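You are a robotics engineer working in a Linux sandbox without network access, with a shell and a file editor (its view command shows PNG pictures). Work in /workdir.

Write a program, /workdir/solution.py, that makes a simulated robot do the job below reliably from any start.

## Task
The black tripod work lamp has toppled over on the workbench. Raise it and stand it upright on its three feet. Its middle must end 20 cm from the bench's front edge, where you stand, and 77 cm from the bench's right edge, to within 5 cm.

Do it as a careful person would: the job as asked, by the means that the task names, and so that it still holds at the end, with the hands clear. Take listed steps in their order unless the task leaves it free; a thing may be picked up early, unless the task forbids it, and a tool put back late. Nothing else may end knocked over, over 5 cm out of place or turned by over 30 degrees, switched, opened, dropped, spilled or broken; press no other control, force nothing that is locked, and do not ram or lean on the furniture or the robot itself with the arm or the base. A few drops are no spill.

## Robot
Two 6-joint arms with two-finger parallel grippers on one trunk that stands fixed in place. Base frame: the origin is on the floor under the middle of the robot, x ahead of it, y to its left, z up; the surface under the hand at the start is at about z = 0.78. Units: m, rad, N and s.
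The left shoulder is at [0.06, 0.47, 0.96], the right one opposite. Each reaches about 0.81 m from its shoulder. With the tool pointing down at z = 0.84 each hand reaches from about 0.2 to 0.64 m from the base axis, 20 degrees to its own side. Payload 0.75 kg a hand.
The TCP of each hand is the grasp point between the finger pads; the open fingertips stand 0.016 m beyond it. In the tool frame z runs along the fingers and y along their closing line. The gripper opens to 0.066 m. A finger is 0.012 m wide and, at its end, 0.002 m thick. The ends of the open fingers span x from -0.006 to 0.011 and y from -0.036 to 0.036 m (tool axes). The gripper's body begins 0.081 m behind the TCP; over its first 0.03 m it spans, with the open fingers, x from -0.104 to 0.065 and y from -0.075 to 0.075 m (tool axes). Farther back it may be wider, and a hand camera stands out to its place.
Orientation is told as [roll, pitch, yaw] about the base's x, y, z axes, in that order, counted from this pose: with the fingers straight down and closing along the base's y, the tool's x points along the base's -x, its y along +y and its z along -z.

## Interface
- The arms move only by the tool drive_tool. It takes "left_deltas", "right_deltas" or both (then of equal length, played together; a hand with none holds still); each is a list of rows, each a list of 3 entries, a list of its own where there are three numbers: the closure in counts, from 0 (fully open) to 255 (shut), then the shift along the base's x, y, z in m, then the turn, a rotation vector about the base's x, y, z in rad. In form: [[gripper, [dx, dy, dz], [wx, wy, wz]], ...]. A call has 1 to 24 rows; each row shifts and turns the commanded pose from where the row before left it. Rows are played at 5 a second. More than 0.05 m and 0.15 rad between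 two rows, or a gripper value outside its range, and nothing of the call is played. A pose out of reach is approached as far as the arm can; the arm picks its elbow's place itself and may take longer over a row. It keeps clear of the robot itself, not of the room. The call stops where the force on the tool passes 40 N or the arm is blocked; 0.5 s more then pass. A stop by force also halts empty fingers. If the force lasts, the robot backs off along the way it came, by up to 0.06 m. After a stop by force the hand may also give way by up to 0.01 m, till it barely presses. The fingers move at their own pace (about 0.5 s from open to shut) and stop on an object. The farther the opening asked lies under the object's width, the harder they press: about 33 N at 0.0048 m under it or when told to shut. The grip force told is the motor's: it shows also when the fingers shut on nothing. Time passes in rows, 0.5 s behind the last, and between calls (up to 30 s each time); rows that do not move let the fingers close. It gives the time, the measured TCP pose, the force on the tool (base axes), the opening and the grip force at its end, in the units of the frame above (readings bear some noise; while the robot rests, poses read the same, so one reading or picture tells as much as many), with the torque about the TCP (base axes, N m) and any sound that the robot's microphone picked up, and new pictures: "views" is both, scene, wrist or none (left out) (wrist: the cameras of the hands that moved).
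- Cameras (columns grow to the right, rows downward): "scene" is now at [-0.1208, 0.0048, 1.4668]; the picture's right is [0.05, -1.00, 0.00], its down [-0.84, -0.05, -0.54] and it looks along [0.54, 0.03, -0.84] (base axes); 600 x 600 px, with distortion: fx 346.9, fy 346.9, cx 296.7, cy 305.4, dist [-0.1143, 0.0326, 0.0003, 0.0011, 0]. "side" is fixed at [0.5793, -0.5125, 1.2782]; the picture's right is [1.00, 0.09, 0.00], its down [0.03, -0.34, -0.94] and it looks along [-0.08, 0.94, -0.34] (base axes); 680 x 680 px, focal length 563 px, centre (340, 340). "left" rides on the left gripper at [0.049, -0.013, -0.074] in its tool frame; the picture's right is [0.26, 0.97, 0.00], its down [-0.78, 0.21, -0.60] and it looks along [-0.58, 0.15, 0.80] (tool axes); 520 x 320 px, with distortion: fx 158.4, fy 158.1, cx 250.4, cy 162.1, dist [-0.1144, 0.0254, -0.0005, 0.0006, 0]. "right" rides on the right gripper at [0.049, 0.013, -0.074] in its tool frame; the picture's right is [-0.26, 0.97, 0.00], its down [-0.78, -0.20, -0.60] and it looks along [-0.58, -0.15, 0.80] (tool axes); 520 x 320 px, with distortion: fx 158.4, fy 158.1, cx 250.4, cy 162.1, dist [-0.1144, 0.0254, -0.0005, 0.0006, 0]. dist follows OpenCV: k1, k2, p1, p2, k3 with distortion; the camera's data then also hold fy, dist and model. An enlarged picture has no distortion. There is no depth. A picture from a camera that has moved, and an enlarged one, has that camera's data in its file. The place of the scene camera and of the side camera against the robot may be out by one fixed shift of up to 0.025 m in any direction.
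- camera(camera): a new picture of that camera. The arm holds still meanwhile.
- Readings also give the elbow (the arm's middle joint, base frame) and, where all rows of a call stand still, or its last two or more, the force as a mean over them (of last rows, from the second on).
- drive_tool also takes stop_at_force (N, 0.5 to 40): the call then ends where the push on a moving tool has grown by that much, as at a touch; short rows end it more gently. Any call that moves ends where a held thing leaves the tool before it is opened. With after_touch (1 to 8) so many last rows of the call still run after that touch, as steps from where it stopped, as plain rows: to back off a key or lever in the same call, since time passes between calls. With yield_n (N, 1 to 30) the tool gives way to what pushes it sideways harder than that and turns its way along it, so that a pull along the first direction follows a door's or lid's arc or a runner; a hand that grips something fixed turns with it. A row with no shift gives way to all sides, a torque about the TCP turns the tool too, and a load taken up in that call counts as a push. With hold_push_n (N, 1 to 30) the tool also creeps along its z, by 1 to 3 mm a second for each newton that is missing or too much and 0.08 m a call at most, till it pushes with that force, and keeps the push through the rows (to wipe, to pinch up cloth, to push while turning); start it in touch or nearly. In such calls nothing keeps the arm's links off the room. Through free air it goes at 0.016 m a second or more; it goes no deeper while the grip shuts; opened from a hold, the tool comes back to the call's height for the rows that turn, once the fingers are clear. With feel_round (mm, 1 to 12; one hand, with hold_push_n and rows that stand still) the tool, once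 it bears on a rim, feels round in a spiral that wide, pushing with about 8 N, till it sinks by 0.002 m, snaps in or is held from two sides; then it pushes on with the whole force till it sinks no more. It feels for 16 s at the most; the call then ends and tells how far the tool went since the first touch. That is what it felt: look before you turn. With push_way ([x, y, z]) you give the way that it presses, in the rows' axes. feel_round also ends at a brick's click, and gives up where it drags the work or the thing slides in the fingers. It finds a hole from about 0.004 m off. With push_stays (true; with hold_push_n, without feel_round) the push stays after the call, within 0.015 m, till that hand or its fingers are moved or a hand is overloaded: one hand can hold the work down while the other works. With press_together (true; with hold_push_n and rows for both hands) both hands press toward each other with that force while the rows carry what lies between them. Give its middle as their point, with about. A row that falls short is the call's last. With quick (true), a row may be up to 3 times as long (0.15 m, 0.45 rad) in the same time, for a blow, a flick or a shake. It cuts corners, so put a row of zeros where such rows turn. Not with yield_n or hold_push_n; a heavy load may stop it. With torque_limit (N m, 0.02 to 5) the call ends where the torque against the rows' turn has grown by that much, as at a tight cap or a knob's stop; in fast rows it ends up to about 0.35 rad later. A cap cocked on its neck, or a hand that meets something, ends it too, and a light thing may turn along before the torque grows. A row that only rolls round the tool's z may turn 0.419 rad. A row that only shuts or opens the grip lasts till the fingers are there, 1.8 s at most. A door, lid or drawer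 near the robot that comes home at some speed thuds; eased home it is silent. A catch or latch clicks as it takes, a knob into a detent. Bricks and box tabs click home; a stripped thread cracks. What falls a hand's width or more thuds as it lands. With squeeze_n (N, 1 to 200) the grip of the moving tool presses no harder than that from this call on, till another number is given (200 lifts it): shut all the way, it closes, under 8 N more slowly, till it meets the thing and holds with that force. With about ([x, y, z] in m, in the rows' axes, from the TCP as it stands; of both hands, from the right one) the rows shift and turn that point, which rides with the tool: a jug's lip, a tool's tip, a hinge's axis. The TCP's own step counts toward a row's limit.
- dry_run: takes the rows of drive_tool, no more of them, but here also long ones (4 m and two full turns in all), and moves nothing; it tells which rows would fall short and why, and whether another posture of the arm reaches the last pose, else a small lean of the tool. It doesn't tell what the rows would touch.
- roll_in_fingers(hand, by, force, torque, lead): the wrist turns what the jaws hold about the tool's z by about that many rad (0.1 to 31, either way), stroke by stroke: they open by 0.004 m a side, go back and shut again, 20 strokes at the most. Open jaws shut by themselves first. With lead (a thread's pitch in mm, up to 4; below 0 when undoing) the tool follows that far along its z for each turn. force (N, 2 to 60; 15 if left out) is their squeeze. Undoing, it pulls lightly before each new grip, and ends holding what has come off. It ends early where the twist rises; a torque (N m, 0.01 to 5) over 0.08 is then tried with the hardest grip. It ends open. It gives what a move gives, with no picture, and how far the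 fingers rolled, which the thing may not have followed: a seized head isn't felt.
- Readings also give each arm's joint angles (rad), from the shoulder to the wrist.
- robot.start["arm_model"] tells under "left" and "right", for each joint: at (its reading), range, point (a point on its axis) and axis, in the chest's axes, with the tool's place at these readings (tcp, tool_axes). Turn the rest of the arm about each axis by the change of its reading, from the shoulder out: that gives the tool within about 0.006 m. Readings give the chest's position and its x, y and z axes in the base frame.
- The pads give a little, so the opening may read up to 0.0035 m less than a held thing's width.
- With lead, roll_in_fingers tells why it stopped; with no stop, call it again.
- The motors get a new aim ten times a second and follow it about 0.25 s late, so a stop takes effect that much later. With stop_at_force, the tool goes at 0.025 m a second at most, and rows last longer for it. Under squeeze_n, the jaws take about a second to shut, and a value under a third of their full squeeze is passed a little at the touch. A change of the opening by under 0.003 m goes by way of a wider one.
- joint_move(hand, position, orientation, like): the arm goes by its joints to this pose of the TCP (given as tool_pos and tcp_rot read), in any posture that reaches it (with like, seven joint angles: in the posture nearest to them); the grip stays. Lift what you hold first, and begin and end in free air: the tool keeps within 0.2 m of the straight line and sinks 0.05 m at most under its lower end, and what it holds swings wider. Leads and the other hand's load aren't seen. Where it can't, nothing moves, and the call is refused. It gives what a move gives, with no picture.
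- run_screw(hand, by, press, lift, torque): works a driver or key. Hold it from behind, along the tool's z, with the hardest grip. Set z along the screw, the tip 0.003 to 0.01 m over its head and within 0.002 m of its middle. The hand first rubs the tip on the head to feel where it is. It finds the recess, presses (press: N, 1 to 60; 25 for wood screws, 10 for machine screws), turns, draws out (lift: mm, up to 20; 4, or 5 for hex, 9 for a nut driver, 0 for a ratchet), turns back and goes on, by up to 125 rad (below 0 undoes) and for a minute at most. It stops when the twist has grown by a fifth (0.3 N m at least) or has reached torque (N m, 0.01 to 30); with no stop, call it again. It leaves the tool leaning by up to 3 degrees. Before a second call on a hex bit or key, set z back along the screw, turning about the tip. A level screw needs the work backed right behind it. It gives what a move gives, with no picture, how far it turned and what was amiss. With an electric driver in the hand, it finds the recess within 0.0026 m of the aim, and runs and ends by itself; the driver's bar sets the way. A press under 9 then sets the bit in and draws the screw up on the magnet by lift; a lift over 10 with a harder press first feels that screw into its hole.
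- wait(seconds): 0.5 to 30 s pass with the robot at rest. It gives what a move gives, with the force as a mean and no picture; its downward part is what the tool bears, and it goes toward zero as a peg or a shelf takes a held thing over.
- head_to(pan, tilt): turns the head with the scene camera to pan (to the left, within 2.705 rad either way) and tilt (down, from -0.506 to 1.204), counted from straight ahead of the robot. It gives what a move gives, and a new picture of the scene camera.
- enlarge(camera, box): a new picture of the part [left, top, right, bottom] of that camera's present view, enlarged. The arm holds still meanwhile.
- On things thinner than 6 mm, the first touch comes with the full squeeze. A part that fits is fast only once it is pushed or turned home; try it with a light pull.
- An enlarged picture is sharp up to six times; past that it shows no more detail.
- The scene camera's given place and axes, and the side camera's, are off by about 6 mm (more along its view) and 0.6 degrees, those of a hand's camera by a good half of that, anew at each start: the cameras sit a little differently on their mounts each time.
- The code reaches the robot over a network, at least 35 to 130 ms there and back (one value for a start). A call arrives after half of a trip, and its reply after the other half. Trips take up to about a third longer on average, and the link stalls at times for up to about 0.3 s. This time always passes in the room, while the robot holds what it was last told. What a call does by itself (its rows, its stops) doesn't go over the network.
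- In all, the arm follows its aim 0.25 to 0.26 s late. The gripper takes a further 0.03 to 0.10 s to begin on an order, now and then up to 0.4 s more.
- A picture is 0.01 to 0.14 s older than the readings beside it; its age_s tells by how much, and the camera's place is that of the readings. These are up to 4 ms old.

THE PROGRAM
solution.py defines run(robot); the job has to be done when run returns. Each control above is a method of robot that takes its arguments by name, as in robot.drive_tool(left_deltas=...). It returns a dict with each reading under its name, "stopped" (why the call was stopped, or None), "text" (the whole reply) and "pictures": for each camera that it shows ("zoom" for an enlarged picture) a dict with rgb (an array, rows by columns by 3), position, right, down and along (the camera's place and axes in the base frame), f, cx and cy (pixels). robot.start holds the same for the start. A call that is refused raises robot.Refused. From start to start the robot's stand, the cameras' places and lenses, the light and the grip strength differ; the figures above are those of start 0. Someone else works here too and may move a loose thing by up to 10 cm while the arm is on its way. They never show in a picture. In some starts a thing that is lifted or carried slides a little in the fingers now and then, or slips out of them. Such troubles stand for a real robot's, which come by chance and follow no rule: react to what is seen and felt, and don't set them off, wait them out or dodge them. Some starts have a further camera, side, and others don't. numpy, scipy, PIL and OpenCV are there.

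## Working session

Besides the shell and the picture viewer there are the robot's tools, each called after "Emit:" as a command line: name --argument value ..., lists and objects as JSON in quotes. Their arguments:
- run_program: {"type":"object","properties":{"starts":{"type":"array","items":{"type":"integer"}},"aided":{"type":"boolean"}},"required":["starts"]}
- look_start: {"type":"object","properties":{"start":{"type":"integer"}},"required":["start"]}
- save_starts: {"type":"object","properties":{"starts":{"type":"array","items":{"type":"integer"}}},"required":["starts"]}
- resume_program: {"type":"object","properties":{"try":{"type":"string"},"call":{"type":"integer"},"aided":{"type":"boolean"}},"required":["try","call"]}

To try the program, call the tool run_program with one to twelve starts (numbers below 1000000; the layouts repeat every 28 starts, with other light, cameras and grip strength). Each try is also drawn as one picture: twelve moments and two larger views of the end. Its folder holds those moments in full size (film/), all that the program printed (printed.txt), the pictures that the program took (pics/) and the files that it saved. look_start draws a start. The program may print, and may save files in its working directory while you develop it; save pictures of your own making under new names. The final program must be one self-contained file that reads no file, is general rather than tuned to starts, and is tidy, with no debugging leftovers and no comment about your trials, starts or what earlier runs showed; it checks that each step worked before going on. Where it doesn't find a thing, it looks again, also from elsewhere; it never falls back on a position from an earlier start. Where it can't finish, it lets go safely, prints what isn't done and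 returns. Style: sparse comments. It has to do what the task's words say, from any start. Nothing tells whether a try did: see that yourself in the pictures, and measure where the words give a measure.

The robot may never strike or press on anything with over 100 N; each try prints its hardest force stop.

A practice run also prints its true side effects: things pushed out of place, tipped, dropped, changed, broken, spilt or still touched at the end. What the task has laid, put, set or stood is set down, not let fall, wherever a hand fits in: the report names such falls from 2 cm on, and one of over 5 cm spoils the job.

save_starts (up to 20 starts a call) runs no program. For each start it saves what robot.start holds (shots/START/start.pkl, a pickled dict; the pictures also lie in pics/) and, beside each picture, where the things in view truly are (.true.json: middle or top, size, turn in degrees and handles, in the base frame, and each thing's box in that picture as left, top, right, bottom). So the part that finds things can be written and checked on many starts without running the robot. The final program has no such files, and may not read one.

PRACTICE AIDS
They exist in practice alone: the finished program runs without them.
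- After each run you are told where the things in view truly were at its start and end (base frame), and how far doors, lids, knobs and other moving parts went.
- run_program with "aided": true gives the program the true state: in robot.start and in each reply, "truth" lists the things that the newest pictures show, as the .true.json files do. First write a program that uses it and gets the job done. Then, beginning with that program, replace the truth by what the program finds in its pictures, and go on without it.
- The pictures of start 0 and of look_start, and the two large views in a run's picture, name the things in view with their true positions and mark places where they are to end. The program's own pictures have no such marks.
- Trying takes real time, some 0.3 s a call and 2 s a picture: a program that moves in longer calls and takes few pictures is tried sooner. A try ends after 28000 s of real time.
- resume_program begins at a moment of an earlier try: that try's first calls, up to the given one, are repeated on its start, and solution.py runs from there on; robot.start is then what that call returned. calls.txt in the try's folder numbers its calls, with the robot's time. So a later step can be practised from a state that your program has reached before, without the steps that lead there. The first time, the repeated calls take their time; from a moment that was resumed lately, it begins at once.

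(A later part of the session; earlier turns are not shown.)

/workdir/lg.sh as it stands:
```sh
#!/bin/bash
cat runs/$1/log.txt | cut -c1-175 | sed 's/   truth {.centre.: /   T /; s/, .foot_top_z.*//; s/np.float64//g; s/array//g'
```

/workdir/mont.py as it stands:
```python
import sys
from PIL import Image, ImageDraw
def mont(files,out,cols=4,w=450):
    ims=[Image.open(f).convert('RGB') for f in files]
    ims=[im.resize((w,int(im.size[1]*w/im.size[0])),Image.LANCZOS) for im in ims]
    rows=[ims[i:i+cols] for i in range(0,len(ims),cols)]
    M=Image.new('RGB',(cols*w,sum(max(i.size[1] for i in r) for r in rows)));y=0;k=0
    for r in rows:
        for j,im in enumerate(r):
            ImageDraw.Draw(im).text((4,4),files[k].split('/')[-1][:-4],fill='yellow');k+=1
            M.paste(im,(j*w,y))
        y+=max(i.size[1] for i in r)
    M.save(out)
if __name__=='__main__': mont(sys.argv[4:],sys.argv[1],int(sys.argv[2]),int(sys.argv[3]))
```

Emit:
run_program --starts '[24,25,26,27,28,29]' --aided true

```text
start 24: the program ran to its end; ended at 584 s after 308 calls; force stops 6, the hardest at 40 N; side effects: none; picture: runs/014_start24/film.png
truly, at the start (base frame, m): tripod work lamp middle [0.575, 0.194, 0.856], turned 1.0 degrees; bench front edge top [0.38, 0.2, 0.78], turned -90.0 degrees; box of nitrile gloves middle [0.38, -0.28, 0.813], turned -90.0 degrees; brown cordless drill middle [0.636, -0.186, 0.916], turned 25.0 degrees; yellow direction slider middle [0.659, -0.176, 0.951], slid to 0.0 (shut -0.005, open 0.005); work lamp head middle [0.602, 0.396, 0.83], turned to -0.0 degrees (shut 0.0, open 50.0); drill trigger middle [0.673, -0.17, 0.934], slid to -0.0 (shut 0.0, open 0.008); drill clutch ring middle [0.702, -0.156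, 0.978], turned to 60.0 degrees (shut 0.0, open 120.0); yellow lamp switch middle [0.612, 0.431, 0.825], turned to -12.0 degrees (shut -12.0, open 12.0)
truly, at the end (base frame, m): tripod work lamp middle [0.509, 0.137, 0.856], turned -79.0 degrees; bench front edge top [0.38, 0.2, 0.78], turned -90.0 degrees; box of nitrile gloves middle [0.38, -0.28, 0.813], turned -90.0 degrees
truly, parts that move: yellow direction slider slides from -5 (shut) to 5 (open) mm: 0 at the start, 0 to 0 on the way, 0 at the end; work lamp head turns from 0 (shut) to 50 (open) degrees: -0 at the start, -0 to 0.3 on the way, -0 at the end; drill trigger slides from 0 (shut) to 8 (open) mm: -0 at the start, -0 to -0 on the way, -0 at the end; drill clutch ring turns from 0 (shut) to 120 (open) degrees: 60 at the start, 60 to 60 on the way, 60 at the end; yellow lamp switch turns from -12 (shut) to 12 (open) degrees: -12 at the start, -12 to -12 on the way, -12 at the end; worn bristle barrel turns from 0 (shut) to 360 (open) degrees: -0 at the start, -0 to -0 on the way, -0 at the end; white height cam turns from 0 (shut) to 180 (open) degrees: 0 at the start, 0 to 0 on the way, 0 at the end; east vacuum wheel turns from 0 (shut) to 360 (open) degrees: 0 at the start, 0 to 0 on the way, -0 at the end
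Trying again: the lamp slipped out of the fingers.
Trying again: the left arm did not arrive.
Trying again: stopped in row 3 (left hand): the force on the tool passed its limit at 40 N (the readings are from after the stop); the commanded pose is now the measured one.
Trying again: stopped in row 3 (left hand): the force on the tool passed its limit at 40 N (the readings are from after the stop); the commanded pose is now the measured one.
Trying again: the hand did not get to the hub.
Trying again: stopped in row 3 (left hand): the force on the tool passed its limit at 40 N (the readings are from after the stop); the commanded pose is now the measured one.
Trying again: the left arm did not arrive.
Trying again: stopped in row 3 (left hand): the force on the tool passed its limit at 40 N (the readings are from after the stop); the commanded pose is now the measured one.
Trying again: stopped in row 3 (left hand): the force on the tool passed its limit at 40 N (the readings are from after the stop); the commanded pose is now the measured one.
Trying again: stopped in row 2 (left hand): the force on the tool passed its limit at 40 N (the readings are from after the stop); the commanded pose is now the measured one.
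Not done: the lamp does not stand at its place.

start 25: the program ran to its end; ended at 80 s after 39 calls; force stops 0; side effects: work lamp was dropped, not set down; tripod work lamp was let fall 14 cm into its place; picture: runs/014_start25/film.png
truly, at the start (base frame, m): tripod work lamp middle [0.575, 0.194, 0.856], turned 1.0 degrees; bench front edge top [0.38, 0.2, 0.78], turned -90.0 degrees; box of nitrile gloves middle [0.38, -0.28, 0.813], turned -90.0 degrees; brown cordless drill middle [0.636, -0.186, 0.916], turned 25.0 degrees; work lamp head middle [0.601, 0.396, 0.83], turned to -0.0 degrees (shut 0.0, open 50.0); yellow direction slider middle [0.659, -0.176, 0.951], slid to 0.0 (shut -0.005, open 0.005); drill trigger middle [0.673, -0.169, 0.934], slid to -0.0 (shut 0.0, open 0.008); drill clutch ring middle [0.702, -0.156, 0.978], turned to 60.0 degrees (shut 0.0, open 120.0)
truly, at the end (base frame, m): tripod work lamp middle [0.52, 0.062, 0.856], turned -93.0 degrees; bench front edge top [0.38, 0.2, 0.78], turned -90.0 degrees; box of nitrile gloves middle [0.38, -0.28, 0.813], turned -90.0 degrees
truly, parts that move: work lamp head turns from 0 (shut) to 50 (open) degrees: -0 at the start, -0 to 0.3 on the way, 0.1 at the end; yellow direction slider slides from -5 (shut) to 5 (open) mm: 0 at the start, 0 to 0 on the way, 0 at the end; drill trigger slides from 0 (shut) to 8 (open) mm: -0 at the start, -0 to -0 on the way, -0 at the end; drill clutch ring turns from 0 (shut) to 120 (open) degrees: 60 at the start, 60 to 60 on the way, 60 at the end; worn bristle barrel turns from 0 (shut) to 360 (open) degrees: -0 at the start, -0 to -0 on the way, -0 at the end; white height cam turns from 0 (shut) to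 180 (open) degrees: 0 at the start, 0 to 0 on the way, 0 at the end; east vacuum wheel turns from 0 (shut) to 360 (open) degrees: 0 at the start, 0 to 0 on the way, 0 at the end; drill chuck turns from 0 (shut) to 360 (open) degrees: 0 at the start, 0 to 0 on the way, 0 at the end
Trying again: the lamp slipped out of the fingers.
Not done: the lamp does not stand at its place.

start 26: the program ran to its end; ended at 81 s after 39 calls; force stops 0; side effects: work lamp was dropped, not set down; tripod work lamp was let fall 14 cm into its place; picture: runs/014_start26/film.png
truly, at the start (base frame, m): tripod work lamp middle [0.575, 0.194, 0.856], turned 1.0 degrees; bench front edge top [0.38, 0.2, 0.78], turned -90.0 degrees; box of nitrile gloves middle [0.38, -0.28, 0.813], turned -90.0 degrees; brown cordless drill middle [0.636, -0.186, 0.916], turned 25.0 degrees; work lamp head middle [0.601, 0.396, 0.83], turned to -0.0 degrees (shut 0.0, open 50.0); yellow direction slider middle [0.659, -0.176, 0.951], slid to 0.0 (shut -0.005, open 0.005); drill trigger middle [0.673, -0.169, 0.934], slid to -0.0 (shut 0.0, open 0.008); yellow lamp switch middle [0.612, 0.432, 0.825], turned to -12.0 degrees (shut -12.0, open 12.0); drill clutch ring middle [0.702, -0.156, 0.978], turned to 60.0 degrees (shut 0.0, open 120.0)
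truly, at the end (base frame, m): tripod work lamp middle [0.529, 0.03, 0.856], turned -102.0 degrees; bench front edge top [0.38, 0.2, 0.78], turned -90.0 degrees; box of nitrile gloves middle [0.38, -0.28, 0.813], turned -90.0 degrees
truly, parts that move: work lamp head turns from 0 (shut) to 50 (open) degrees: -0 at the start, -0 to 0.6 on the way, -0 at the end; yellow direction slider slides from -5 (shut) to 5 (open) mm: 0 at the start, 0 to 0 on the way, 0 at the end; drill trigger slides from 0 (shut) to 8 (open) mm: -0 at the start, -0 to -0 on the way, -0 at the end; yellow lamp switch turns from -12 (shut) to 12 (open) degrees: -12 at the start, -12 to -11.9 on the way, -11.9 at the end; drill clutch ring turns from 0 (shut) to 120 (open) degrees: 60 at the start, 60 to 60 on the way, 60 at the end; worn bristle barrel turns from 0 (shut) to 360 (open) degrees: -0 at the start, -0 to -0 on the way, -0 at the end; white height cam turns from 0 (shut) to 180 (open) degrees: 0 at the start, 0 to 0 on the way, 0 at the end; east vacuum wheel turns from 0 (shut) to 360 (open) degrees: 0 at the start, 0 to 0 on the way, 0 at the end
Trying again: the lamp slipped out of the fingers.
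Not done: the lamp does not stand at its place.

start 27: the program ran to its end; ended at 83 s after 39 calls; force stops 0; side effects: work lamp was dropped, not set down; tripod work lamp was let fall 15 cm into its place; picture: runs/014_start27/film.png
truly, at the start (base frame, m): tripod work lamp middle [0.575, 0.194, 0.856], turned 1.0 degrees; bench front edge top [0.38, 0.2, 0.78], turned -90.0 degrees; box of nitrile gloves middle [0.38, -0.28, 0.813], turned -90.0 degrees; brown cordless drill middle [0.636, -0.186, 0.916], turned 25.0 degrees; yellow direction slider middle [0.659, -0.176, 0.951], slid to 0.0 (shut -0.005, open 0.005); drill trigger middle [0.673, -0.169, 0.934], slid to -0.0 (shut 0.0, open 0.008); drill clutch ring middle [0.702, -0.156, 0.978], turned to 60.0 degrees (shut 0.0, open 120.0)
truly, at the end (base frame, m): tripod work lamp middle [0.582, 0.022, 0.856], turned -104.0 degrees; bench front edge top [0.38, 0.2, 0.78], turned -90.0 degrees; box of nitrile gloves middle [0.38, -0.28, 0.813], turned -90.0 degrees
truly, parts that move: yellow direction slider slides from -5 (shut) to 5 (open) mm: 0 at the start, 0 to 0 on the way, 0 at the end; drill trigger slides from 0 (shut) to 8 (open) mm: -0 at the start, -0 to -0 on the way, -0 at the end; drill clutch ring turns from 0 (shut) to 120 (open) degrees: 60 at the start, 60 to 60 on the way, 60 at the end; work lamp head turns from 0 (shut) to 50 (open) degrees: -0 at the start, -0 to 0.9 on the way, -0 at the end; yellow lamp switch turns from -12 (shut) to 12 (open) degrees: -12 at the start, -12 to -12 on the way, -12 at the end; worn bristle barrel turns from 0 (shut) to 360 (open) degrees: -0 at the start, -0 to -0 on the way, -0 at the end; white height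 cam turns from 0 (shut) to 180 (open) degrees: 0 at the start, 0 to 0 on the way, 0 at the end; torch tail button slides from 0 (shut) to 2 (open) mm: -0 at the start, -0 to -0 on the way, -0 at the end
Trying again: the lamp slipped out of the fingers.
Not done: the lamp does not stand at its place.

start 28: the program ran to its end; ended at 102 s after 56 calls; force stops 0; side effects: none; picture: runs/014_start28/film.png
truly, at the start (base frame, m): tripod work lamp middle [0.575, 0.244, 0.856], turned 1.0 degrees; bench front edge top [0.38, 0.25, 0.78], turned -90.0 degrees; box of nitrile gloves middle [0.38, -0.23, 0.813], turned -90.0 degrees; brown cordless drill middle [0.636, -0.136, 0.916], turned 25.0 degrees; yellow direction slider middle [0.659, -0.126, 0.951], slid to 0.0 (shut -0.005, open 0.005); drill trigger middle [0.673, -0.12, 0.934], slid to -0.0 (shut 0.0, open 0.008); drill clutch ring middle [0.702, -0.106, 0.978], turned to 60.0 degrees (shut 0.0, open 120.0); brown-band battery middle [0.655, -0.128, 0.811], turned 25.0 degrees
truly, at the end (base frame, m): tripod work lamp middle [0.435, 0.157, 0.943], turned 144.0 degrees; bench front edge top [0.38, 0.25, 0.78], turned -90.0 degrees; work lamp head middle [0.468, 0.175, 1.145], turned to 6.1 degrees (shut 0.0, open 50.0); yellow lamp switch middle [0.472, 0.174, 1.182], turned to -12.0 degrees (shut -12.0, open 12.0)
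truly, parts that move: yellow direction slider slides from -5 (shut) to 5 (open) mm: 0 at the start, 0 to 0 on the way, 0 at the end; drill trigger slides from 0 (shut) to 8 (open) mm: -0 at the start, -0 to -0 on the way, -0 at the end; drill clutch ring turns from 0 (shut) to 120 (open) degrees: 60 at the start, 60 to 60 on the way, 60 at the end; work lamp head turns from 0 (shut) to 50 (open) degrees: -0 at the start, -0 to 6.2 on the way, 6.1 at the end; yellow lamp switch turns from -12 (shut) to 12 (open) degrees: -12 at the start, -12 to -12 on the way, -12 at the end; worn bristle barrel turns from 0 (shut) to 360 (open) degrees: -0 at the start, -0 to -0 on the way, -0 at the end; white height cam turns from 0 (shut) to 180 (open) degrees: 0 at the start, 0 to 0 on the way, 0 at the end; east vacuum wheel turns from 0 (shut) to 360 (open) degrees: 0 at the start, 0 to 0 on the way, 0 at the end
Done: the lamp stands 0.5 cm from its place.

start 29: the program ran to its end; ended at 100 s after 56 calls; force stops 0; side effects: none; picture: runs/014_start29/film.png
truly, at the start (base frame, m): tripod work lamp middle [0.525, 0.194, 0.856], turned 1.0 degrees; bench front edge top [0.33, 0.2, 0.78], turned -90.0 degrees; work lamp head middle [0.552, 0.396, 0.83], turned to -0.0 degrees (shut 0.0, open 50.0); box of nitrile gloves middle [0.33, -0.28, 0.813], turned -90.0 degrees; brown cordless drill middle [0.586, -0.186, 0.916], turned 25.0 degrees; new belt middle [0.525, 0.6, 0.786]; drill clutch ring middle [0.652, -0.156, 0.978], turned to 60.0 degrees (shut 0.0, open 120.0); worn bristle barrel middle [0.736, 0.341, 0.82], turned to -0.0 degrees (shut 0.0, open 360.0); drill chuck middle [0.681, -0.142, 0.978], turned to 0.0 degrees (shut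 0.0, open 360.0); black sole plate middle [0.812, 0.35, 0.861], turned -90.0 degrees; brown-band battery middle [0.605, -0.178, 0.811], turned 25.0 degrees
truly, at the end (base frame, m): tripod work lamp middle [0.378, 0.118, 0.943], turned 145.0 degrees; bench front edge top [0.33, 0.2, 0.78], turned -90.0 degrees; work lamp head middle [0.411, 0.136, 1.145], turned to 6.1 degrees (shut 0.0, open 50.0); yellow lamp switch middle [0.415, 0.135, 1.182], turned to -12.0 degrees (shut -12.0, open 12.0); box of nitrile gloves middle [0.33, -0.28, 0.813], turned -90.0 degrees; new belt middle [0.525, 0.6, 0.786]
truly, parts that move: work lamp head turns from 0 (shut) to 50 (open) degrees: -0 at the start, -0 to 6.1 on the way, 6.1 at the end; drill clutch ring turns from 0 (shut) to 120 (open) degrees: 60 at the start, 60 to 60 on the way, 60 at the end; worn bristle barrel turns from 0 (shut) to 360 (open) degrees: -0 at the start, -0 to -0 on the way, -0 at the end; drill chuck turns from 0 (shut) to 360 (open) degrees: 0 at the start, 0 to 0 on the way, 0 at the end; white height cam turns from 0 (shut) to 180 (open) degrees: 0 at the start, 0 to 0 on the way, 0 at the end; east vacuum wheel turns from 0 (shut) to 360 (open) degrees: 0 at the start, 0 to 0 on the way, 0 at the end; drill trigger slides from 0 (shut) to 8 (open) mm: -0 at the start, -0 to -0 on the way, -0 at the end; yellow direction slider slides from -5 (shut) to 5 (open) mm: 0 at the start, 0 to 0 on the way, 0 at the end
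Done: the lamp stands 0.6 cm from its place.
```

```bash
cd /workdir; for n in 24 25 27; do echo == $n; sed -n '/TEST DROP/,$p' runs/014_start$n/log.txt | cut -c1-200 | sed 's/   truth {.centre.: /   T /; s/, .foot_top_z.*//; s/np.float64//g; s/array//g' | head -$([ $n = 24 ] && echo 62 || echo 18); done; python mont.py v/m.png 2 1400 $(ls runs/014_start24/pics/*zoom.png | tail -1) $(ls runs/014_start25/pics/*zoom.png | tail -1) $(ls runs/014_start27/pics/*zoom.png | tail -1) $(ls runs/014_start27/pics/*scene.png | tail -1)
```

```text
== 24
TEST DROP 10
  t 54.8 l [0.483 0.156 1.037] err [-1.  1. 14.] [-1. -1.  0.] lead [ 1.  0. 19.] [-1. -2.  0.] F [10. -6. -1.] w 0.0661 q [0.6 0.2 1.7 0.5 0.6 0. ] 
  t 56.6 l [0.483 0.157 1.038] err [0. 0. 1.] [-0. -0.  0.] lead [ 1.  0. 19.] [-1. -2.  0.] F [ 7. -4. -4.] w 0.0001 q [0.6 0.2 1.7 0.5 0.6 0. ] 
TROUBLE the lamp slipped out of the fingers
  t 57.6 l [0.482 0.156 1.036] err [-1. -0. -2.] [-0.  0. -0.] lead [1. 0. 2.] [ 0. -0.  0.] F [ 5. -4.  4.] w 0.0001 q [0.6 0.2 1.7 0.5 0.6 0. ] 
  t 60.3 l [0.482 0.156 1.036] err [-1.  0. -0.] [ 0.  0. -0.] lead [1. 0. 2.] [ 0. -0.  0.] F [-5.  2. -3.] w 0.0657 q [ 0.6  0.2  1.7  0.5  0.6 -0. ] 
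  t 62.9 l [0.442 0.212 1.114] err [  3.  -3. -16.] [ 1.  2. -0.] lead [-1.  3. 17.] [-1. -2.  0.] F [ 1. -2. -9.] w 0.0657 q [ 0.5 -0.1  1.7  0.4  0.9  0.1] 
   T [0.52, 0.116, 0.856], 'yaw': -77.0, 'tilt': 98
look [ 0.2  0.4  0.4 -1.  -0.6 -0.7 -0.1  0.1 -0.4] -1.7 hub [0.462 0.161 1.01 ] d [-21.   9. -12.] [-2. -3.  1.] lean 55.9 head 0.0 0 [ 2.9 -0.7 -0.3] low 0.013
search 6.1 [0.573 0.154 0.863] 98.0
   T [0.52, 0.116, 0.856], 'yaw': -77.0, 'tilt': 98
look [0.7 0.8 0.8 0.9 1.  1.  1.  0.1 0.7] 7.0 hub [0.573 0.154 0.864] d [-1. -0.  1.] [ 0. -0.  0.] lean 97.9 head 0.0 0 [ 0.8 -0.2 -0. ] low -0.0
  way 15 0.108 0.15
  t 76.3 l [0.338 0.519 1.199] err [-1.  4. 24.] [-0. -3. -0.] lead [ 0. -0. -6.] [-0.  1. -0.] F [ 1. -2.  4.] w 0.0657 q [-0.1 -0.2  1.4  0.   1.9 -0.1] 
search 6.0 [0.573 0.154 0.863] 98.0
   T [0.52, 0.116, 0.856], 'yaw': -77.0, 'tilt': 98
look [0.7 0.8 0.8 0.9 1.  1.  0.9 0.1 0.7] 6.9 hub [0.573 0.154 0.864] d [-1.  0.  1.] [ 0. -0.  0.] lean 97.9 head 0.0 0 [ 1.5 -0.4 -0. ] low -0.0
miss inf
plan ('left', 47) [0.452 0.132] 0.0 [-0.13 -0.96 -0.26] 1.0 [-0.5  -0.86  0.  ] [[0.34, 0.27], [0.42, -0.02], [0.63, 0.19]]
  way 38 0.053 1.07
  t 86.2 l [0.236 0.437 1.358] err [-357.  142.  456.] [-43. 100. 102.] lead [-58. -14.  26.] [-30.   1.   1.] F [ 2.  0. -5.] w 0.0657 q [ 0.1 -0.8  1.4  0.2  1.6  0.2] 
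  t 90.7 l [0.345 0.397 1.144] err [-249.  103.  242.] [  -7.  -76. -103.] lead [ 61. -66. -55.] [ 1. 19. 56.] F [-0. -1.  5.] w 0.0657 q [0.2 0.1 1.3 0.2 2.2 1. ] 
  t 93.5 l [0.528 0.36  0.946] err [-66.  65.  44.] [-18. -40. -38.] lead [ 66. -66. -50.] [17. 40. 39.] F [-26.  -1.   4.] w 0.0657 q [-0.1  1.   0.9  1.1  2.1  2. ] 
"time: 93.5\nleft_tool_pos: [0.5181, 0.3444, 0.93]\nleft_tcp_rot: [1.284, 0.613, 2.351]\nleft_force: [-25.7, -1.4, 3.6]\nleft_wrist_torque: [0.02, 0.14, -0 ... _joint angles: [-0.131, -0.229, 0.0, 1.4
TROUBLE the left arm did not arrive
   T [0.52, 0.116, 0.856], 'yaw': -77.0, 'tilt': 98
look [0.7 1.  0.7 0.9 1.  1.  1.  0.1 0.7] 7.1 hub [0.573 0.154 0.864] d [ 0.  0. -0.] [ 0. -0. -0.] lean 97.9 head 0.0 0 [ 2.  -0.5 -0.1] low -0.0
  way 27 0.092 0.28
  t 100.6 l [0.38  0.494 1.152] err [ 40. -21. -24.] [-7.  8. 10.] lead [ 57. -66. -45.] [-8. 30. 49.] F [16.  1. 11.] w 0.0657 q [-0.1 -0.   1.4  0.1  1.9  0.1] 
  t 101.8 l [0.348 0.515 1.173] err [ 8. -1. -2.] [-1.  2. -1.] lead [ 57. -65. -48.] [-7. 26. 51.] F [14.  0. 12.] w 0.0657 q [-0.1 -0.2  1.4  0.   1.9 -0.1] 
search 6.0 [0.573 0.154 0.863] 98.0
   T [0.52, 0.116, 0.856], 'yaw': -77.0, 'tilt': 98
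look [0.7 0.8 0.8 0.9 1.  1.  0.9 0.1 0.7] 6.9 hub [0.573 0.154 0.864] d [-1.  0.  1.] [ 0. -0.  0.] lean 97.9 head 0.0 0 [ 2.5 -0.7 -0.1] low -0.0
miss inf
plan ('left', 47) [0.452 0.132] 0.0 [-0.13 -0.96 -0.26] 1.0 [-0.5  -0.86 -0.  ] [[0.34, 0.27], [0.42, -0.02], [0.63, 0.19]]
  way 37 0.053 1.06
  t 114.6 l [0.315 0.397 1.192] err [-279.  103.  290.] [ 32. -92. -91.] lead [ 63. -67. -56.] [-31.  15.  48.] F [-1. -1.  2.] w 0.0657 q [ 0.2 -0.3  1.5  0.2  1.8  1.3] 
  t 119.8 l [0.584 0.295 0.904] err [-10.   1.   2.] [-0.  1. -2.] lead [ 67. -65. -49.] [20. 40. 38.] F [-21.   0.   6.] w 0.0657 q [0.  1.  1.1 1.3 1.6 2.8] 
   T [0.52, 0.116, 0.856], 'yaw': -77.0, 'tilt': 98
look [0.7 1.  0.8 0.9 1.  1.  1.  0.1 0.7] 7.2 hub [0.573 0.154 0.864] d [ 0.  0. -0.] [ 0. -0. -0.] lean 97.9 head 0.0 0 [ 2.9 -0.8 -0.1] low -0.0
 wrist [0.7 0.7 0.  0.4 0.  0.3 1.  0.  0. ] 3.0 hub [0.557 0.153 0.848] d [-16.  -1. -16.] [ 4.  3. -1.] lean 101.2 head 0.0 0 [ 2.5 -0.7 -0.1] low -0.024
   off [  4. -17. 157.] [ 4.  1. -3.]
  t 124.1 l [0.575 0.236 0.872] err [ 3.  3. -3.] [-0. -0.  0.] lead [ 64. -68. -46.] [20. 38. 40.] F [ 9. -2.  0.] w 0.0657 q [0.1 1.  1.1 1.3 1.4 2.8] 
 wrist [0.6 0.  0.5 0.4 0.  0.  1.  0.1 0. ] 2.6 hub [0.558 0.15  0.852] d [ 2. -3.  4.] [-0.  0. -1.] lean 101.2 head 0.0 0 [ 2.2 -0.6 -0.1] low -0.021
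   off [-3.  8. 93.] [ 0. -1.  0.]
  t 126.6 l [0.565 0.189 0.867] err [-2.  1.  2.] [0. 0. 0.] lead [ 66. -69. -49.] [21. 37. 40.] F [-18.   5.   7.] w 0.0657 q [0.2 1.  1.1 1.3 1.4 2.8] 
 wrist [0.5 0.  0.  0.5 0.  0.  0.8 0.  0. ] 1.8 hub [0.559 0.15  0.855] d [1. 1. 4.] [ 0. -0. -0.] lean 100.9 head 0.0 0 [ 1.8 -0.5 -0. ] low -0.016
   off [ 3.  2. 44.] [0. 0. 1.]
  t 128.7 l [0.563 0.161 0.859] err [-0. -0. -0.] [ 0.  0. -0.] lead [ 67. -69. -48.] [21. 37. 40.] F [-21.   6.   7.] w 0.0657 q [0.3 1.  1.1 1.3 1.3 2.8] 
 wrist [ 0.6  0.9  0.   0.3  0.1 -0.2  0.8  0.   0. ] 2.5 hub [0.561 0.151 0.858] d [2. 1. 2.] [-0. -0.  1.] lean 100.5 head 0.0 0 [ 1.6 -0.4 -0. ] low -0.013
   off [ 1.  2. 13.] [-1.  1.  0.]
  t 130.4 l [0.564 0.148 0.858] err [ 2. -0.  2.] [ 0. -1. -0.] lead [ 65. -68. -50.] [19. 38. 40.] F [-5.  3.  6.] w 0.0657 q [0.3 1.  1.1 1.4 1.3 2.8] 
 wrist [ 0.1  0.9  0.   0.3  0.  -0.1  0.8  0.   0. ] 2.0 hub [0.56  0.151 0.858] d [-0. -0.  1.] [ 0. -0.  0.] lean 100.4 head 0.0 0 [ 1.3 -0.3 -0. ] low -0.012
   off [-2. -2.  1.] [-0. -0. -1.]
  t 132.7 l [0.564 0.147 0.855] err [ 0. -0. -3.] [0. 0. 0.] lead [ 65. -68. -47.] [19. 38. 40.] F [-14.   4.   6.] w 0.0398 q [0.3 1.  1.1 1.4 1.3 2.8] 
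   T [0.52, 0.115, 0.856], 'yaw': -77.0, 'tilt': 98
look [0.3 1.  0.8 0.6 1.  1.  0.5 0.1 0.7] 6.1 hub [0.573 0.153 0.864] d [ 0. -0.  0.] [0. 0. 0.] lean 97.9 head 0.0 0 [ 1.9 -0.5 -0. ] low -0.0
 shift [0.02   0.0179 0.0233]
  t 135.0 l [0.57  0.152 0.867] err [ -5.   2. -36.] [ 1.  1. -0.] lead [ 69. -70. -12.] [19. 36. 40.] F [ 26.  -8. -18.] w 0.0398 q [0.3 1.  1.1 1.3 1.3 2.9] 
   T [0.516, 0.117, 0.861], 'yaw': -75.0, 'tilt': 99
look [0.2 1.  1.  0.8 1.  1.  0.4 0.1 0.7] 6.2 hub [0.569 0.155 0.868] d [ 0. -0. -0.] [-0. -0.  0.] lean 99.1 head 0.0 0 [ 2.4 -0.6 -0.1] low 0.003
  t 137.5 l [0.567 0.153 0.868] err [ -2.   1. -36.] [ 1.  0. -1.] lead [ 72. -71.  25.] [18. 35. 41.] F [-6.  2. -1.] w 0.0396 q [0.3 1.  1.1 1.3 1.3 2.9] stopped in row 3 (left hand): the force on t
== 25
TEST DROP 11
  t 55.8 l [0.48  0.132 1.05 ] err [-1.  1. 14.] [-1. -1.  0.] lead [-1.  1. 18.] [-0. -2.  0.] F [12. -8. -1.] w 0.0657 q [ 0.5  0.2  1.6  0.7  0.7 -0.4] 
  t 57.6 l [0.48  0.133 1.051] err [1. 1. 2.] [-0. -0.  0.] lead [-1.  0. 17.] [-0. -1.  0.] F [15. -7.  0.] w 0.0 q [ 0.5  0.2  1.6  0.7  0.7 -0.4] 
TROUBLE the lamp slipped out of the fingers
  t 58.7 l [0.481 0.132 1.052] err [ 0. -0.  0.] [-0. -0. -0.] lead [-0.  0. -0.] [0. 0. 0.] F [ 5. -4.  5.] w 0.0 q [ 0.5  0.2  1.6  0.7  0.7 -0.4] 
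  t 60.5 l [0.48  0.133 1.051] err [-0.  0. -1.] [-0. -0. -0.] lead [0. 0. 0.] [0. 0. 0.] F [ 1. -3.  3.] w 0.0659 q [ 0.5  0.2  1.7  0.7  0.7 -0.4] 
  t 63.1 l [0.441 0.199 1.124] err [  4.  -3. -11.] [ 0.  1. -0.] lead [-4.  3. 11.] [-0. -1.  0.] F [14. -8.  2.] w 0.0659 q [ 0.4 -0.1  1.7  0.6  0.9 -0.3] 
   T [0.52, 0.062, 0.856], 'yaw': -93.0, 'tilt': 98
look [ 0.2 -1.   0.6 -1.  -1.  -0.5 -0.2  0.4 -0.5] -3.0 hub [0.485 0.132 1.031] d [13. -3.  1.] [-3.  3.  8.] lean 53.9 head 0.0 0 [ 3.1 -0.5 -0.6] low 0.027
search 5.4 [0.574 0.079 0.859] 98.0
   T [0.52, 0.062, 0.856], 'yaw': -93.0, 'tilt': 98
look [0.5 1.  0.8 0.9 1.  1.  1.  0.3 0.7] 7.3 hub [0.574 0.079 0.859] d [-0. -0.  1.] [ 0. -0. -0.] lean 98.1 head 0.0 0 [ 1.  -0.3  0.1] low 0.0
  way 17 0.111 0.17
  t 77.3 l [0.33  0.504 1.181] err [-4.  2. 16.] [-0. -3. -1.] lead [-0.  1. -5.] [1. 2. 1.] F [ 1. -1.  5.] w 0.0659 q [-0.1 -0.3  1.5  0.   1.9 -0.1] 
search 5.5 [0.574 0.079 0.859] 98.0
   T [0.52, 0.062, 0.856], 'yaw': -93.0, 'tilt': 98
look [0.5 1.  0.9 0.9 1.  1.  1.  0.3 0.7] 7.3 hub [0.574 0.079 0.859] d [-0.  0.  0.] [ 0. -0. -0.] lean 98.1 head 0.0 0 [ 1.8 -0.5  0.3] low 0.0
miss inf
== 27
TEST DROP 13
  t 58.6 l [0.456 0.156 1.059] err [-0.  2. -3.] [ 1. -0. -0.] lead [-0. -2. 21.] [-2. -1.  1.] F [ 6. -1.  1.] w 0.0657 q [ 0.4  0.1  1.8  1.3  0.7 -1.3] 
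  t 60.4 l [0.456 0.157 1.059] err [0. 0. 0.] [ 0. -0.  0.] lead [-0. -2. 21.] [-2. -1.  1.] F [ 0.  1. -1.] w 0.0 q [ 0.4  0.1  1.8  1.3  0.7 -1.3] 
TROUBLE the lamp slipped out of the fingers
  t 61.6 l [0.455 0.157 1.059] err [-1.  1.  0.] [-1.  0. -0.] lead [ 1. -1. -0.] [ 1. -0.  0.] F [ 1. -3.  4.] w 0.0 q [ 0.4  0.1  1.8  1.4  0.7 -1.4] 
  t 64.2 l [0.455 0.158 1.058] err [-1.  1. -2.] [ 0.  0. -0.] lead [ 1. -2.  1.] [ 0. -0.  1.] F [-2.  1. -1.] w 0.066 q [ 0.4  0.1  1.8  1.3  0.7 -1.4] 
  t 66.8 l [0.417 0.243 1.109] err [ 4. -3. -7.] [-0.  1.  0.] lead [-3.  1.  8.] [ 0. -1.  0.] F [14. -5. -0.] w 0.066 q [ 0.2 -0.1  2.   1.2  0.9 -1.2] 
   T [0.582, 0.022, 0.856], 'yaw': -104.0, 'tilt': 98
look [-1.   0.5  0.5 -1.  -1.  -0.4  0.   0.2 -0.4] -2.5 hub [0.451 0.143 1.045] d [ -8.  -1. -25.] [-2.  0.  0.] lean 30.0 head 0.0 0 [ 3.6  0.2 -0.1] low 0.021
search 5.6 [0.624 0.038 0.86 ] 98.0
   T [0.582, 0.022, 0.856], 'yaw': -104.0, 'tilt': 98
look [0.5 1.  0.9 1.  1.  1.  0.9 0.  0.6] 6.9 hub [0.623 0.038 0.861] d [-1. -0.  2.] [-0. -0.  0.] lean 98.1 head 0.0 0 [ 0.6 -0.1 -0.1] low -0.001
  way 18 0.121 0.18
  t 80.1 l [0.321 0.519 1.169] err [-0.  2.  2.] [-0.  1. -2.] lead [-3. -1.  6.] [ 1. -1.  1.] F [ 2. -1. -7.] w 0.066 q [-0.1 -0.2  1.5  0.   1.9 -0.2] 
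search 5.4 [0.624 0.038 0.86 ] 98.0
   T [0.582, 0.022, 0.856], 'yaw': -104.0, 'tilt': 98
look [0.4 1.  0.9 1.  1.  1.  0.9 0.  0.6] 6.8 hub [0.623 0.038 0.861] d [-1. -0.  2.] [-0.  0.  0.] lean 98.1 head 0.0 0 [ 1.1 -0.1 -0.2] low -0.001
miss inf
```

View /workdir/v/m.png

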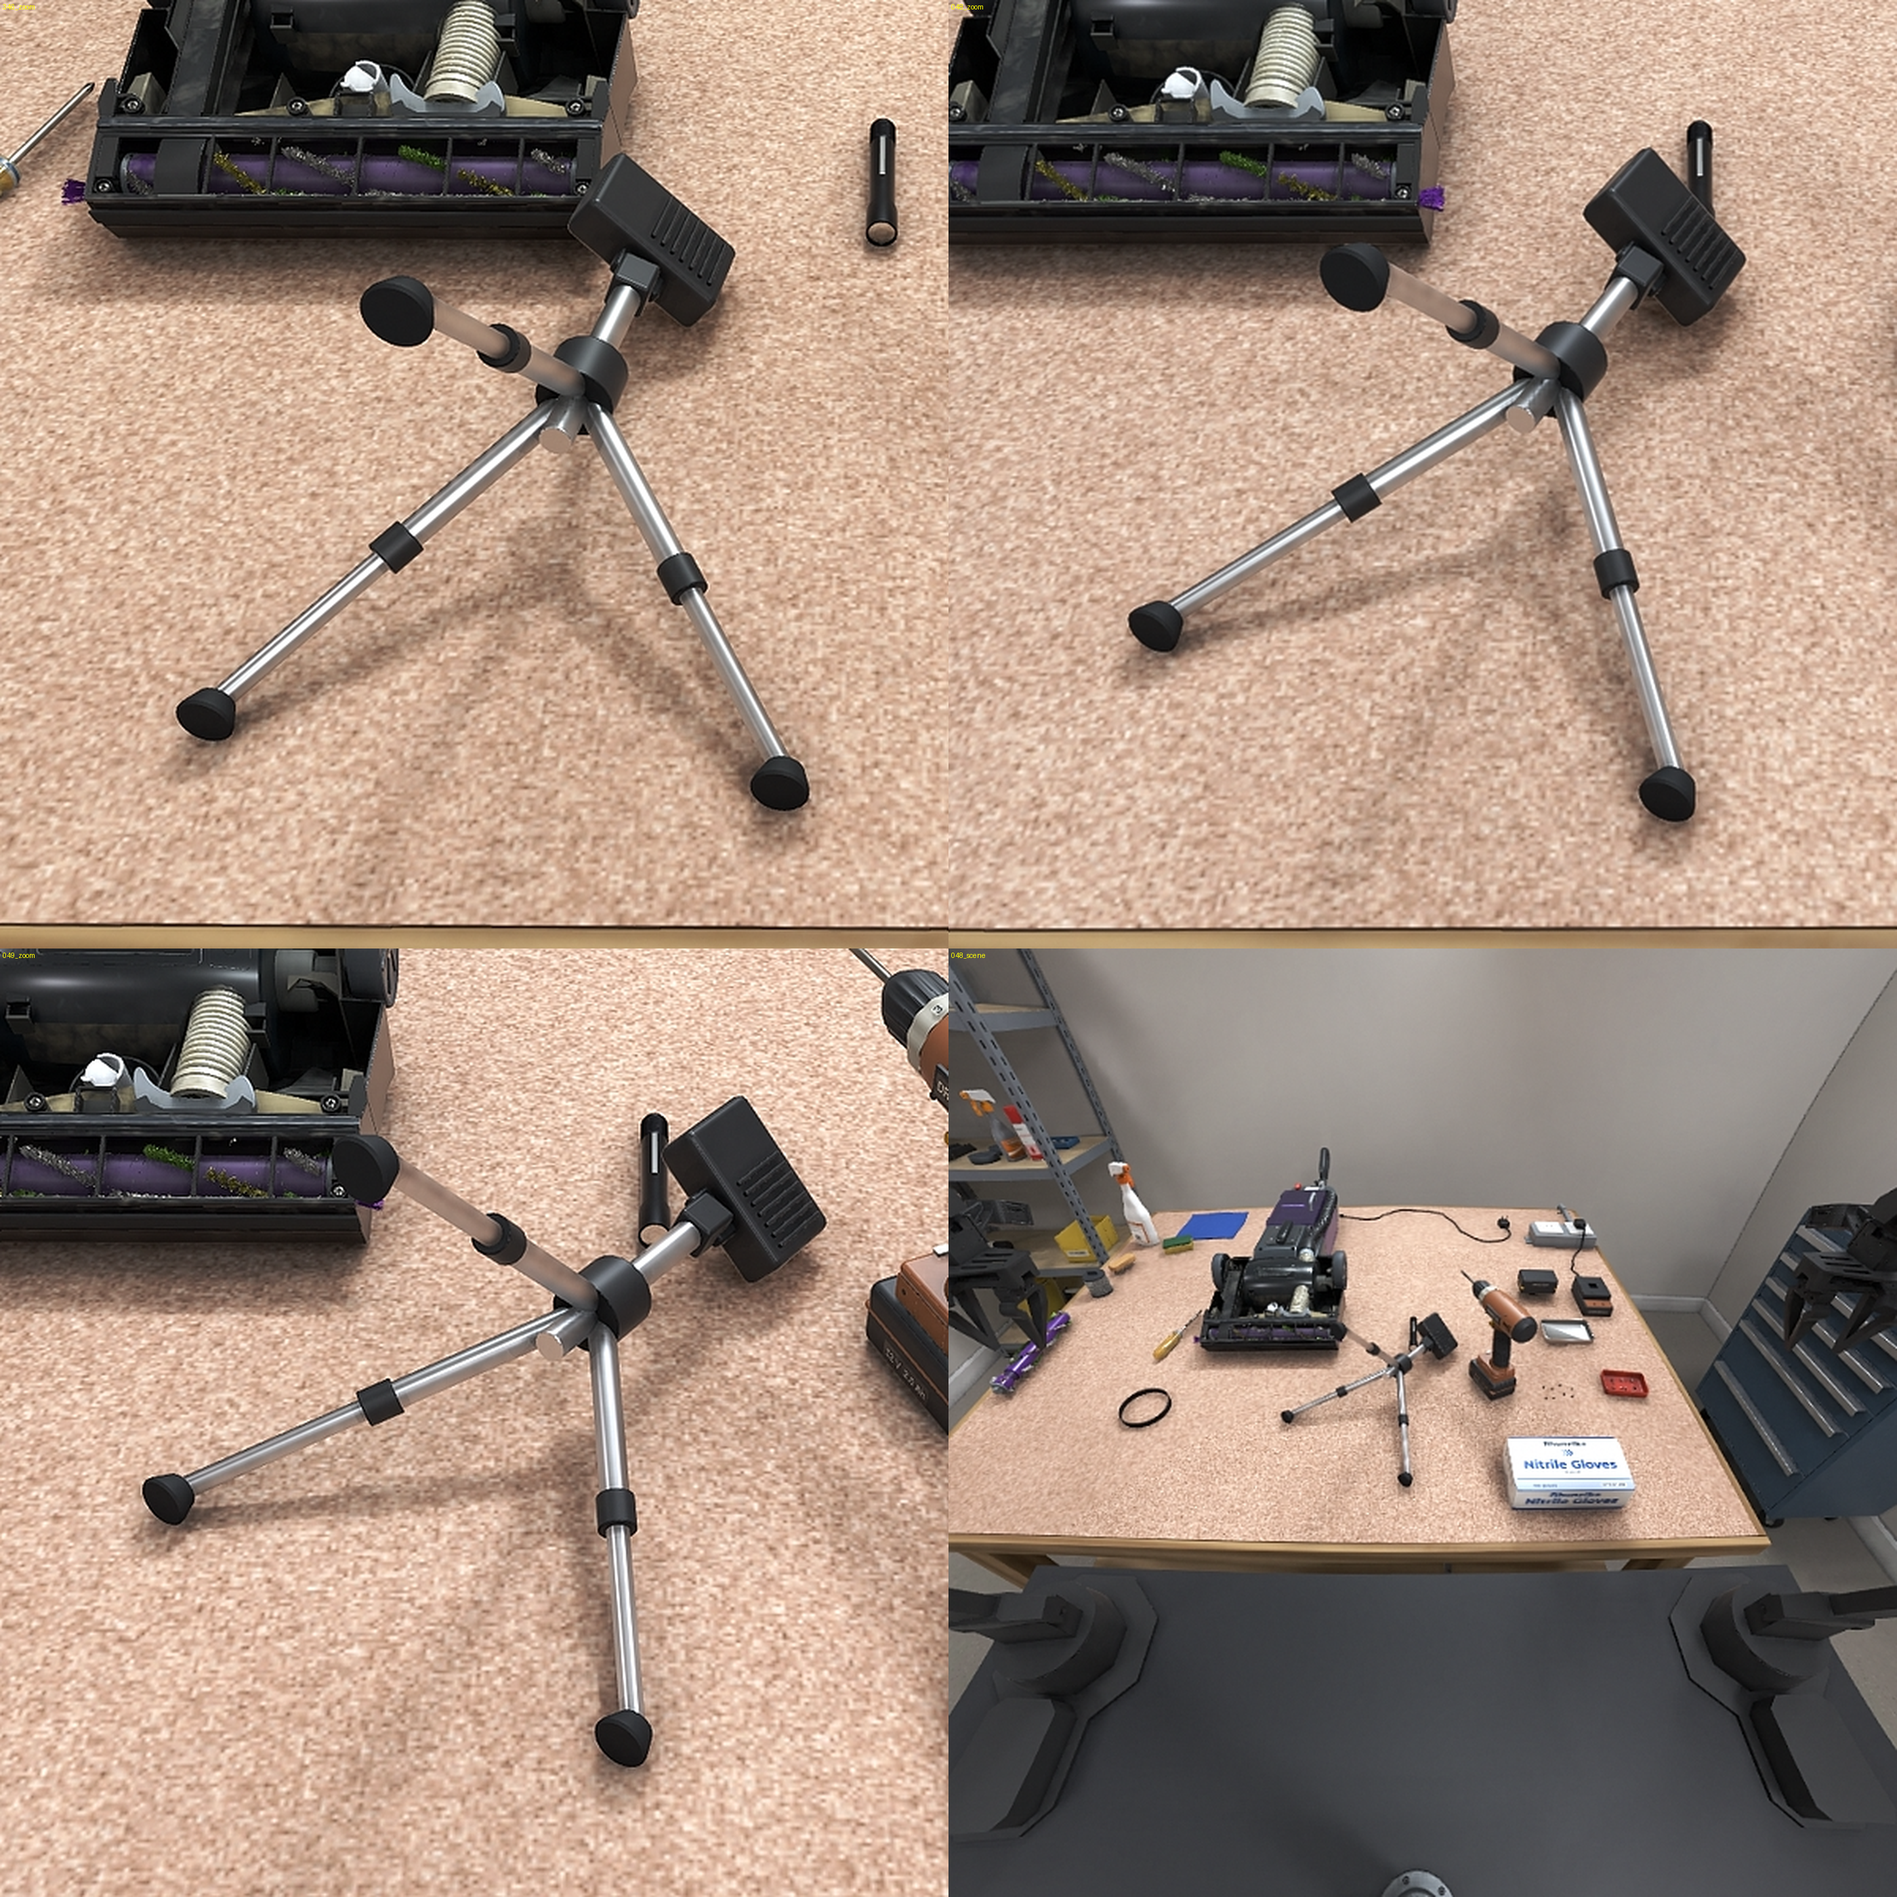

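```bash
cd /workdir && grep -n '^"' runs/014_start24/log.txt | cut -c1-620 | head -4; sed -n '/TEST DROP/,$p' runs/014_start24/log.txt | cut -c1-150 | sed 's/   truth {.centre.: /   T /; s/, .foot_top_z.*//; s/np.float64//g; s/array//g' | sed -n '62,80p' | grep -v '^look'; grep -n "stopped in row . (left hand): the force" runs/014_start24/log.txt | cut -c1-150
```

```text
69:"time: 93.5\nleft_tool_pos: [0.5181, 0.3444, 0.93]\nleft_tcp_rot: [1.284, 0.613, 2.351]\nleft_force: [-25.7, -1.4, 3.6]\nleft_wrist_torque: [0.02, 0.14, -0 ... _joint angles: [-0.131, -0.229, 0.0, 1.456, 0.026, 1.918, -0.124]\nright_elbow: [0.0514, -0.4699, 1.2666]\nleft joints allow a turn about the tool's z of: [4.887, -1.047]\nchest position: [-0.0003, 0.0001, 0.96]\nchest axes: [[1.0, 0.0, 0.0], [0.0, 1.0, 0.0], [0.0, 0.0, 1.0]]\nhead pan, tilt: [0.0, 0.85]"
301:"time: 378.4\nleft_tool_pos: [0.2035, 0.5444, 1.2279]\nleft_tcp_rot: [0.202, -0.482, 1.365]\nleft_force: [-3.7, 0.3, 1.1]\nleft_wrist_torque: [0.08, -0.1,  ... 1.456, 0.026, 1.918, -0.124]\nright_elbow: [0.0514, -0.4699, 1.2666]\nleft joints allow a turn about the tool's z of: [4.189, -1.745]\nchest position: [-0.0003, 0.0001, 0.96]\nchest axes: [[1.0, 0.0, 0.0], [0.0, 1.0, 0.0], [0.0, 0.0, 1.0]]\nhead pan, tilt: [0.0, 0.85]\nstops so far: 3, the hardest at 40 N"
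  t 137.5 l [0.567 0.153 0.868] err [ -2.   1. -36.] [ 1.  0. -1.] lead [ 72. -71.  25.] [18. 35. 41.] F [-6.  2. -1.] w 0.0396 q [0.3 1.  1.1 1.3 1.3
'time: 137.5\nleft_tool_pos: [0.5474, 0.1355, 0.8443]\nleft_tcp_rot: [1.215, -0.211, 3.03]\nleft_force: [-5.8, 2.3, -0.8]\nleft_wrist_torque: [-0.37, 
TROUBLE stopped in row 3 (left hand): the force on the tool passed its limit at 40 N (the readings are from after the stop); the commanded pose is now
   T [0.513, 0.118, 0.86], 'yaw': -76.0, 'tilt': 99
  t 140.1 l [0.571 0.151 0.877] err [ -3.   0. -21.] [1. 2. 0.] lead [ 3. -0. 21.] [-1. -2. -0.] F [-12.   4.  -8.] w 0.0396 q [0.3 1.  1.1 1.3 1.3 2.
   T [0.517, 0.116, 0.871], 'yaw': -73.0, 'tilt': 100
  t 142.4 l [0.572 0.151 0.878] err [ 0. -0.  5.] [-0. -0. -0.] lead [ 3.  0. 16.] [-1. -2. -0.] F [-6.  3. -8.] w 0.0396 q [0.3 1.  1.1 1.3 1.3 2.9] 
  t 143.6 l [0.572 0.151 0.879] err [ 0. -0.  7.] [-0. -0. -0.] lead [2. 0. 9.] [-1. -1. -0.] F [-18.   5.  -2.] w 0.0396 q [0.3 1.  1.1 1.3 1.3 2.9] 
  t 144.8 l [0.573 0.151 0.877] err [0. 0. 6.] [-0. -1. -0.] lead [2. 0. 3.] [-1. -1.  0.] F [-19.   6.   1.] w 0.0396 q [0.3 1.  1.1 1.3 1.3 2.9] 
  t 146.0 l [0.572 0.151 0.871] err [-0.  0.  1.] [0. 0. 0.] lead [ 2. -0.  3.] [-1. -1.  0.] F [-20.   6.   2.] w 0.0396 q [0.3 1.  1.1 1.3 1.3 2.9] 
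  t 147.2 l [0.572 0.151 0.865] err [ 0. -0.  1.] [-0. -0. -0.] lead [ 2. -0.  2.] [-0. -0.  0.] F [-24.   7.   2.] w 0.0396 q [0.3 1.  1.1 1.3 1.3 2.
  t 148.4 l [0.573 0.151 0.863] err [ 1. -1.  5.] [-0. -0.  0.] lead [ 1.  0. -4.] [-0. -0.  0.] F [-24.   7.   5.] w 0.0399 q [0.3 1.1 1.1 1.3 1.3 2.
  t 149.6 l [0.575 0.15  0.863] err [ 1. -1.  7.] [-0. -0.  0.] lead [ -0.   1. -10.] [0. 0. 0.] F [-23.   8.   8.] w 0.0399 q [0.3 1.1 1.  1.3 1.3 2.
  t 150.8 l [0.576 0.149 0.863] err [ 1. -1.  7.] [-1. -0.  0.] lead [ -1.   2. -17.] [ 1.  0. -0.] F [-25.   8.  13.] w 0.0398 q [0.3 1.1 1.  1.4 1.3
  t 151.8 l [0.576 0.149 0.863] err [ 0. -0.  0.] [-0.  0.  0.] lead [-0.  0. -0.] [ 0. -0. -0.] F [-2.  2.  1.] w 0.0398 q [0.3 1.1 1.  1.4 1.3 2.8] 
  t 152.6 l [0.575 0.149 0.863] err [-0. -0.  0.] [-1.  0.  0.] lead [0. 0. 0.] [ 1. -0. -0.] F [ 8. -1. -0.] w 0.0398 q [0.3 1.1 1.  1.4 1.3 2.8] 
  t 154.2 l [0.576 0.148 0.863] err [ 0. -0.  0.] [-0.  0.  0.] lead [-0.  1. -0.] [ 1. -0. -0.] F [-0.  1.  0.] w 0.0659 q [0.3 1.1 1.  1.4 1.3 2.8] 
107:  t 137.5 l [0.567 0.153 0.868] err [ -2.   1. -36.] [ 1.  0. -1.] lead [ 72. -71.  25.] [18. 35. 41.] F [-6.  2. -1.] w 0.0396 q [0.3 1.  1.1 1.3
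108:'time: 137.5\nleft_tool_pos: [0.5474, 0.1355, 0.8443]\nleft_tcp_rot: [1.215, -0.211, 3.03]\nleft_force: [-5.8, 2.3, -0.8]\nleft_wrist_torque: [-0.
109:TROUBLE stopped in row 3 (left hand): the force on the tool passed its limit at 40 N (the readings are from after the stop); the commanded pose is
168:  t 207.0 l [0.567 0.153 0.869] err [ -5.   1. -33.] [ 1.  2. -1.] lead [ 7. -2. 62.] [-1. -3.  1.] F [-5.  3. -1.] w 0.0398 q [0.3 1.  1.  1.2 1.
169:'time: 207.0\nleft_tool_pos: [0.5467, 0.1352, 0.8454]\nleft_tcp_rot: [1.079, -0.235, 3.03]\nleft_force: [-5.1, 2.6, -0.9]\nleft_wrist_torque: [-0.
170:TROUBLE stopped in row 3 (left hand): the force on the tool passed its limit at 40 N (the readings are from after the stop); the commanded pose is
267:  t 334.2 l [0.565 0.163 0.87 ] err [ -4.   1. -34.] [ 1.  2. -1.] lead [  8. -21.  66.] [4. 1. 4.] F [-1.  2. -1.] w 0.0395 q [0.3 1.  1.1 1.2 1.
268:'time: 334.2\nleft_tool_pos: [0.545, 0.1442, 0.8458]\nleft_tcp_rot: [1.086, -0.229, 3.027]\nleft_force: [-1.4, 1.5, -1.0]\nleft_wrist_torque: [-0.
269:TROUBLE stopped in row 3 (left hand): the force on the tool passed its limit at 40 N (the readings are from after the stop); the commanded pose is
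342:  t 420.0 l [0.564 0.161 0.865] err [ -3.   0. -39.] [ 0.  0. -0.] lead [ 381. -279. -205.] [-46.  23. 106.] F [-11.   4.  -0.] w 0.0397 q [0.3 1.
343:'time: 420.0\nleft_tool_pos: [0.5451, 0.1459, 0.8417]\nleft_tcp_rot: [0.965, -0.206, 3.039]\nleft_force: [-10.7, 4.3, -0.2]\nleft_wrist_torque: [-
344:TROUBLE stopped in row 3 (left hand): the force on the tool passed its limit at 40 N (the readings are from after the stop); the commanded pose is
398:  t 483.8 l [0.562 0.167 0.871] err [ -3.   1. -35.] [ 1.  0. -1.] lead [ 8. -4. 73.] [-2. -2.  0.] F [-6.  3. -1.] w 0.0397 q [0.3 1.  1.1 1.3 1.
399:'time: 483.8\nleft_tool_pos: [0.5422, 0.1482, 0.8471]\nleft_tcp_rot: [1.213, -0.225, 3.011]\nleft_force: [-6.2, 2.6, -0.9]\nleft_wrist_torque: [-0
400:TROUBLE stopped in row 3 (left hand): the force on the tool passed its limit at 40 N (the readings are from after the stop); the commanded pose is
459:  t 553.2 l [0.561 0.165 0.865] err [ -3.   1. -39.] [-0.  0. -0.] lead [  8.  -4. 104.] [-1. -3.  1.] F [-14.   4.  -1.] w 0.0398 q [0.3 1.  1.1 
460:'time: 553.2\nleft_tool_pos: [0.5413, 0.1495, 0.8414]\nleft_tcp_rot: [0.965, -0.218, 3.019]\nleft_force: [-13.7, 3.5, -0.9]\nleft_wrist_torque: [-
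461:TROUBLE stopped in row 2 (left hand): the force on the tool passed its limit at 40 N (the readings are from after the stop); the commanded pose is
```

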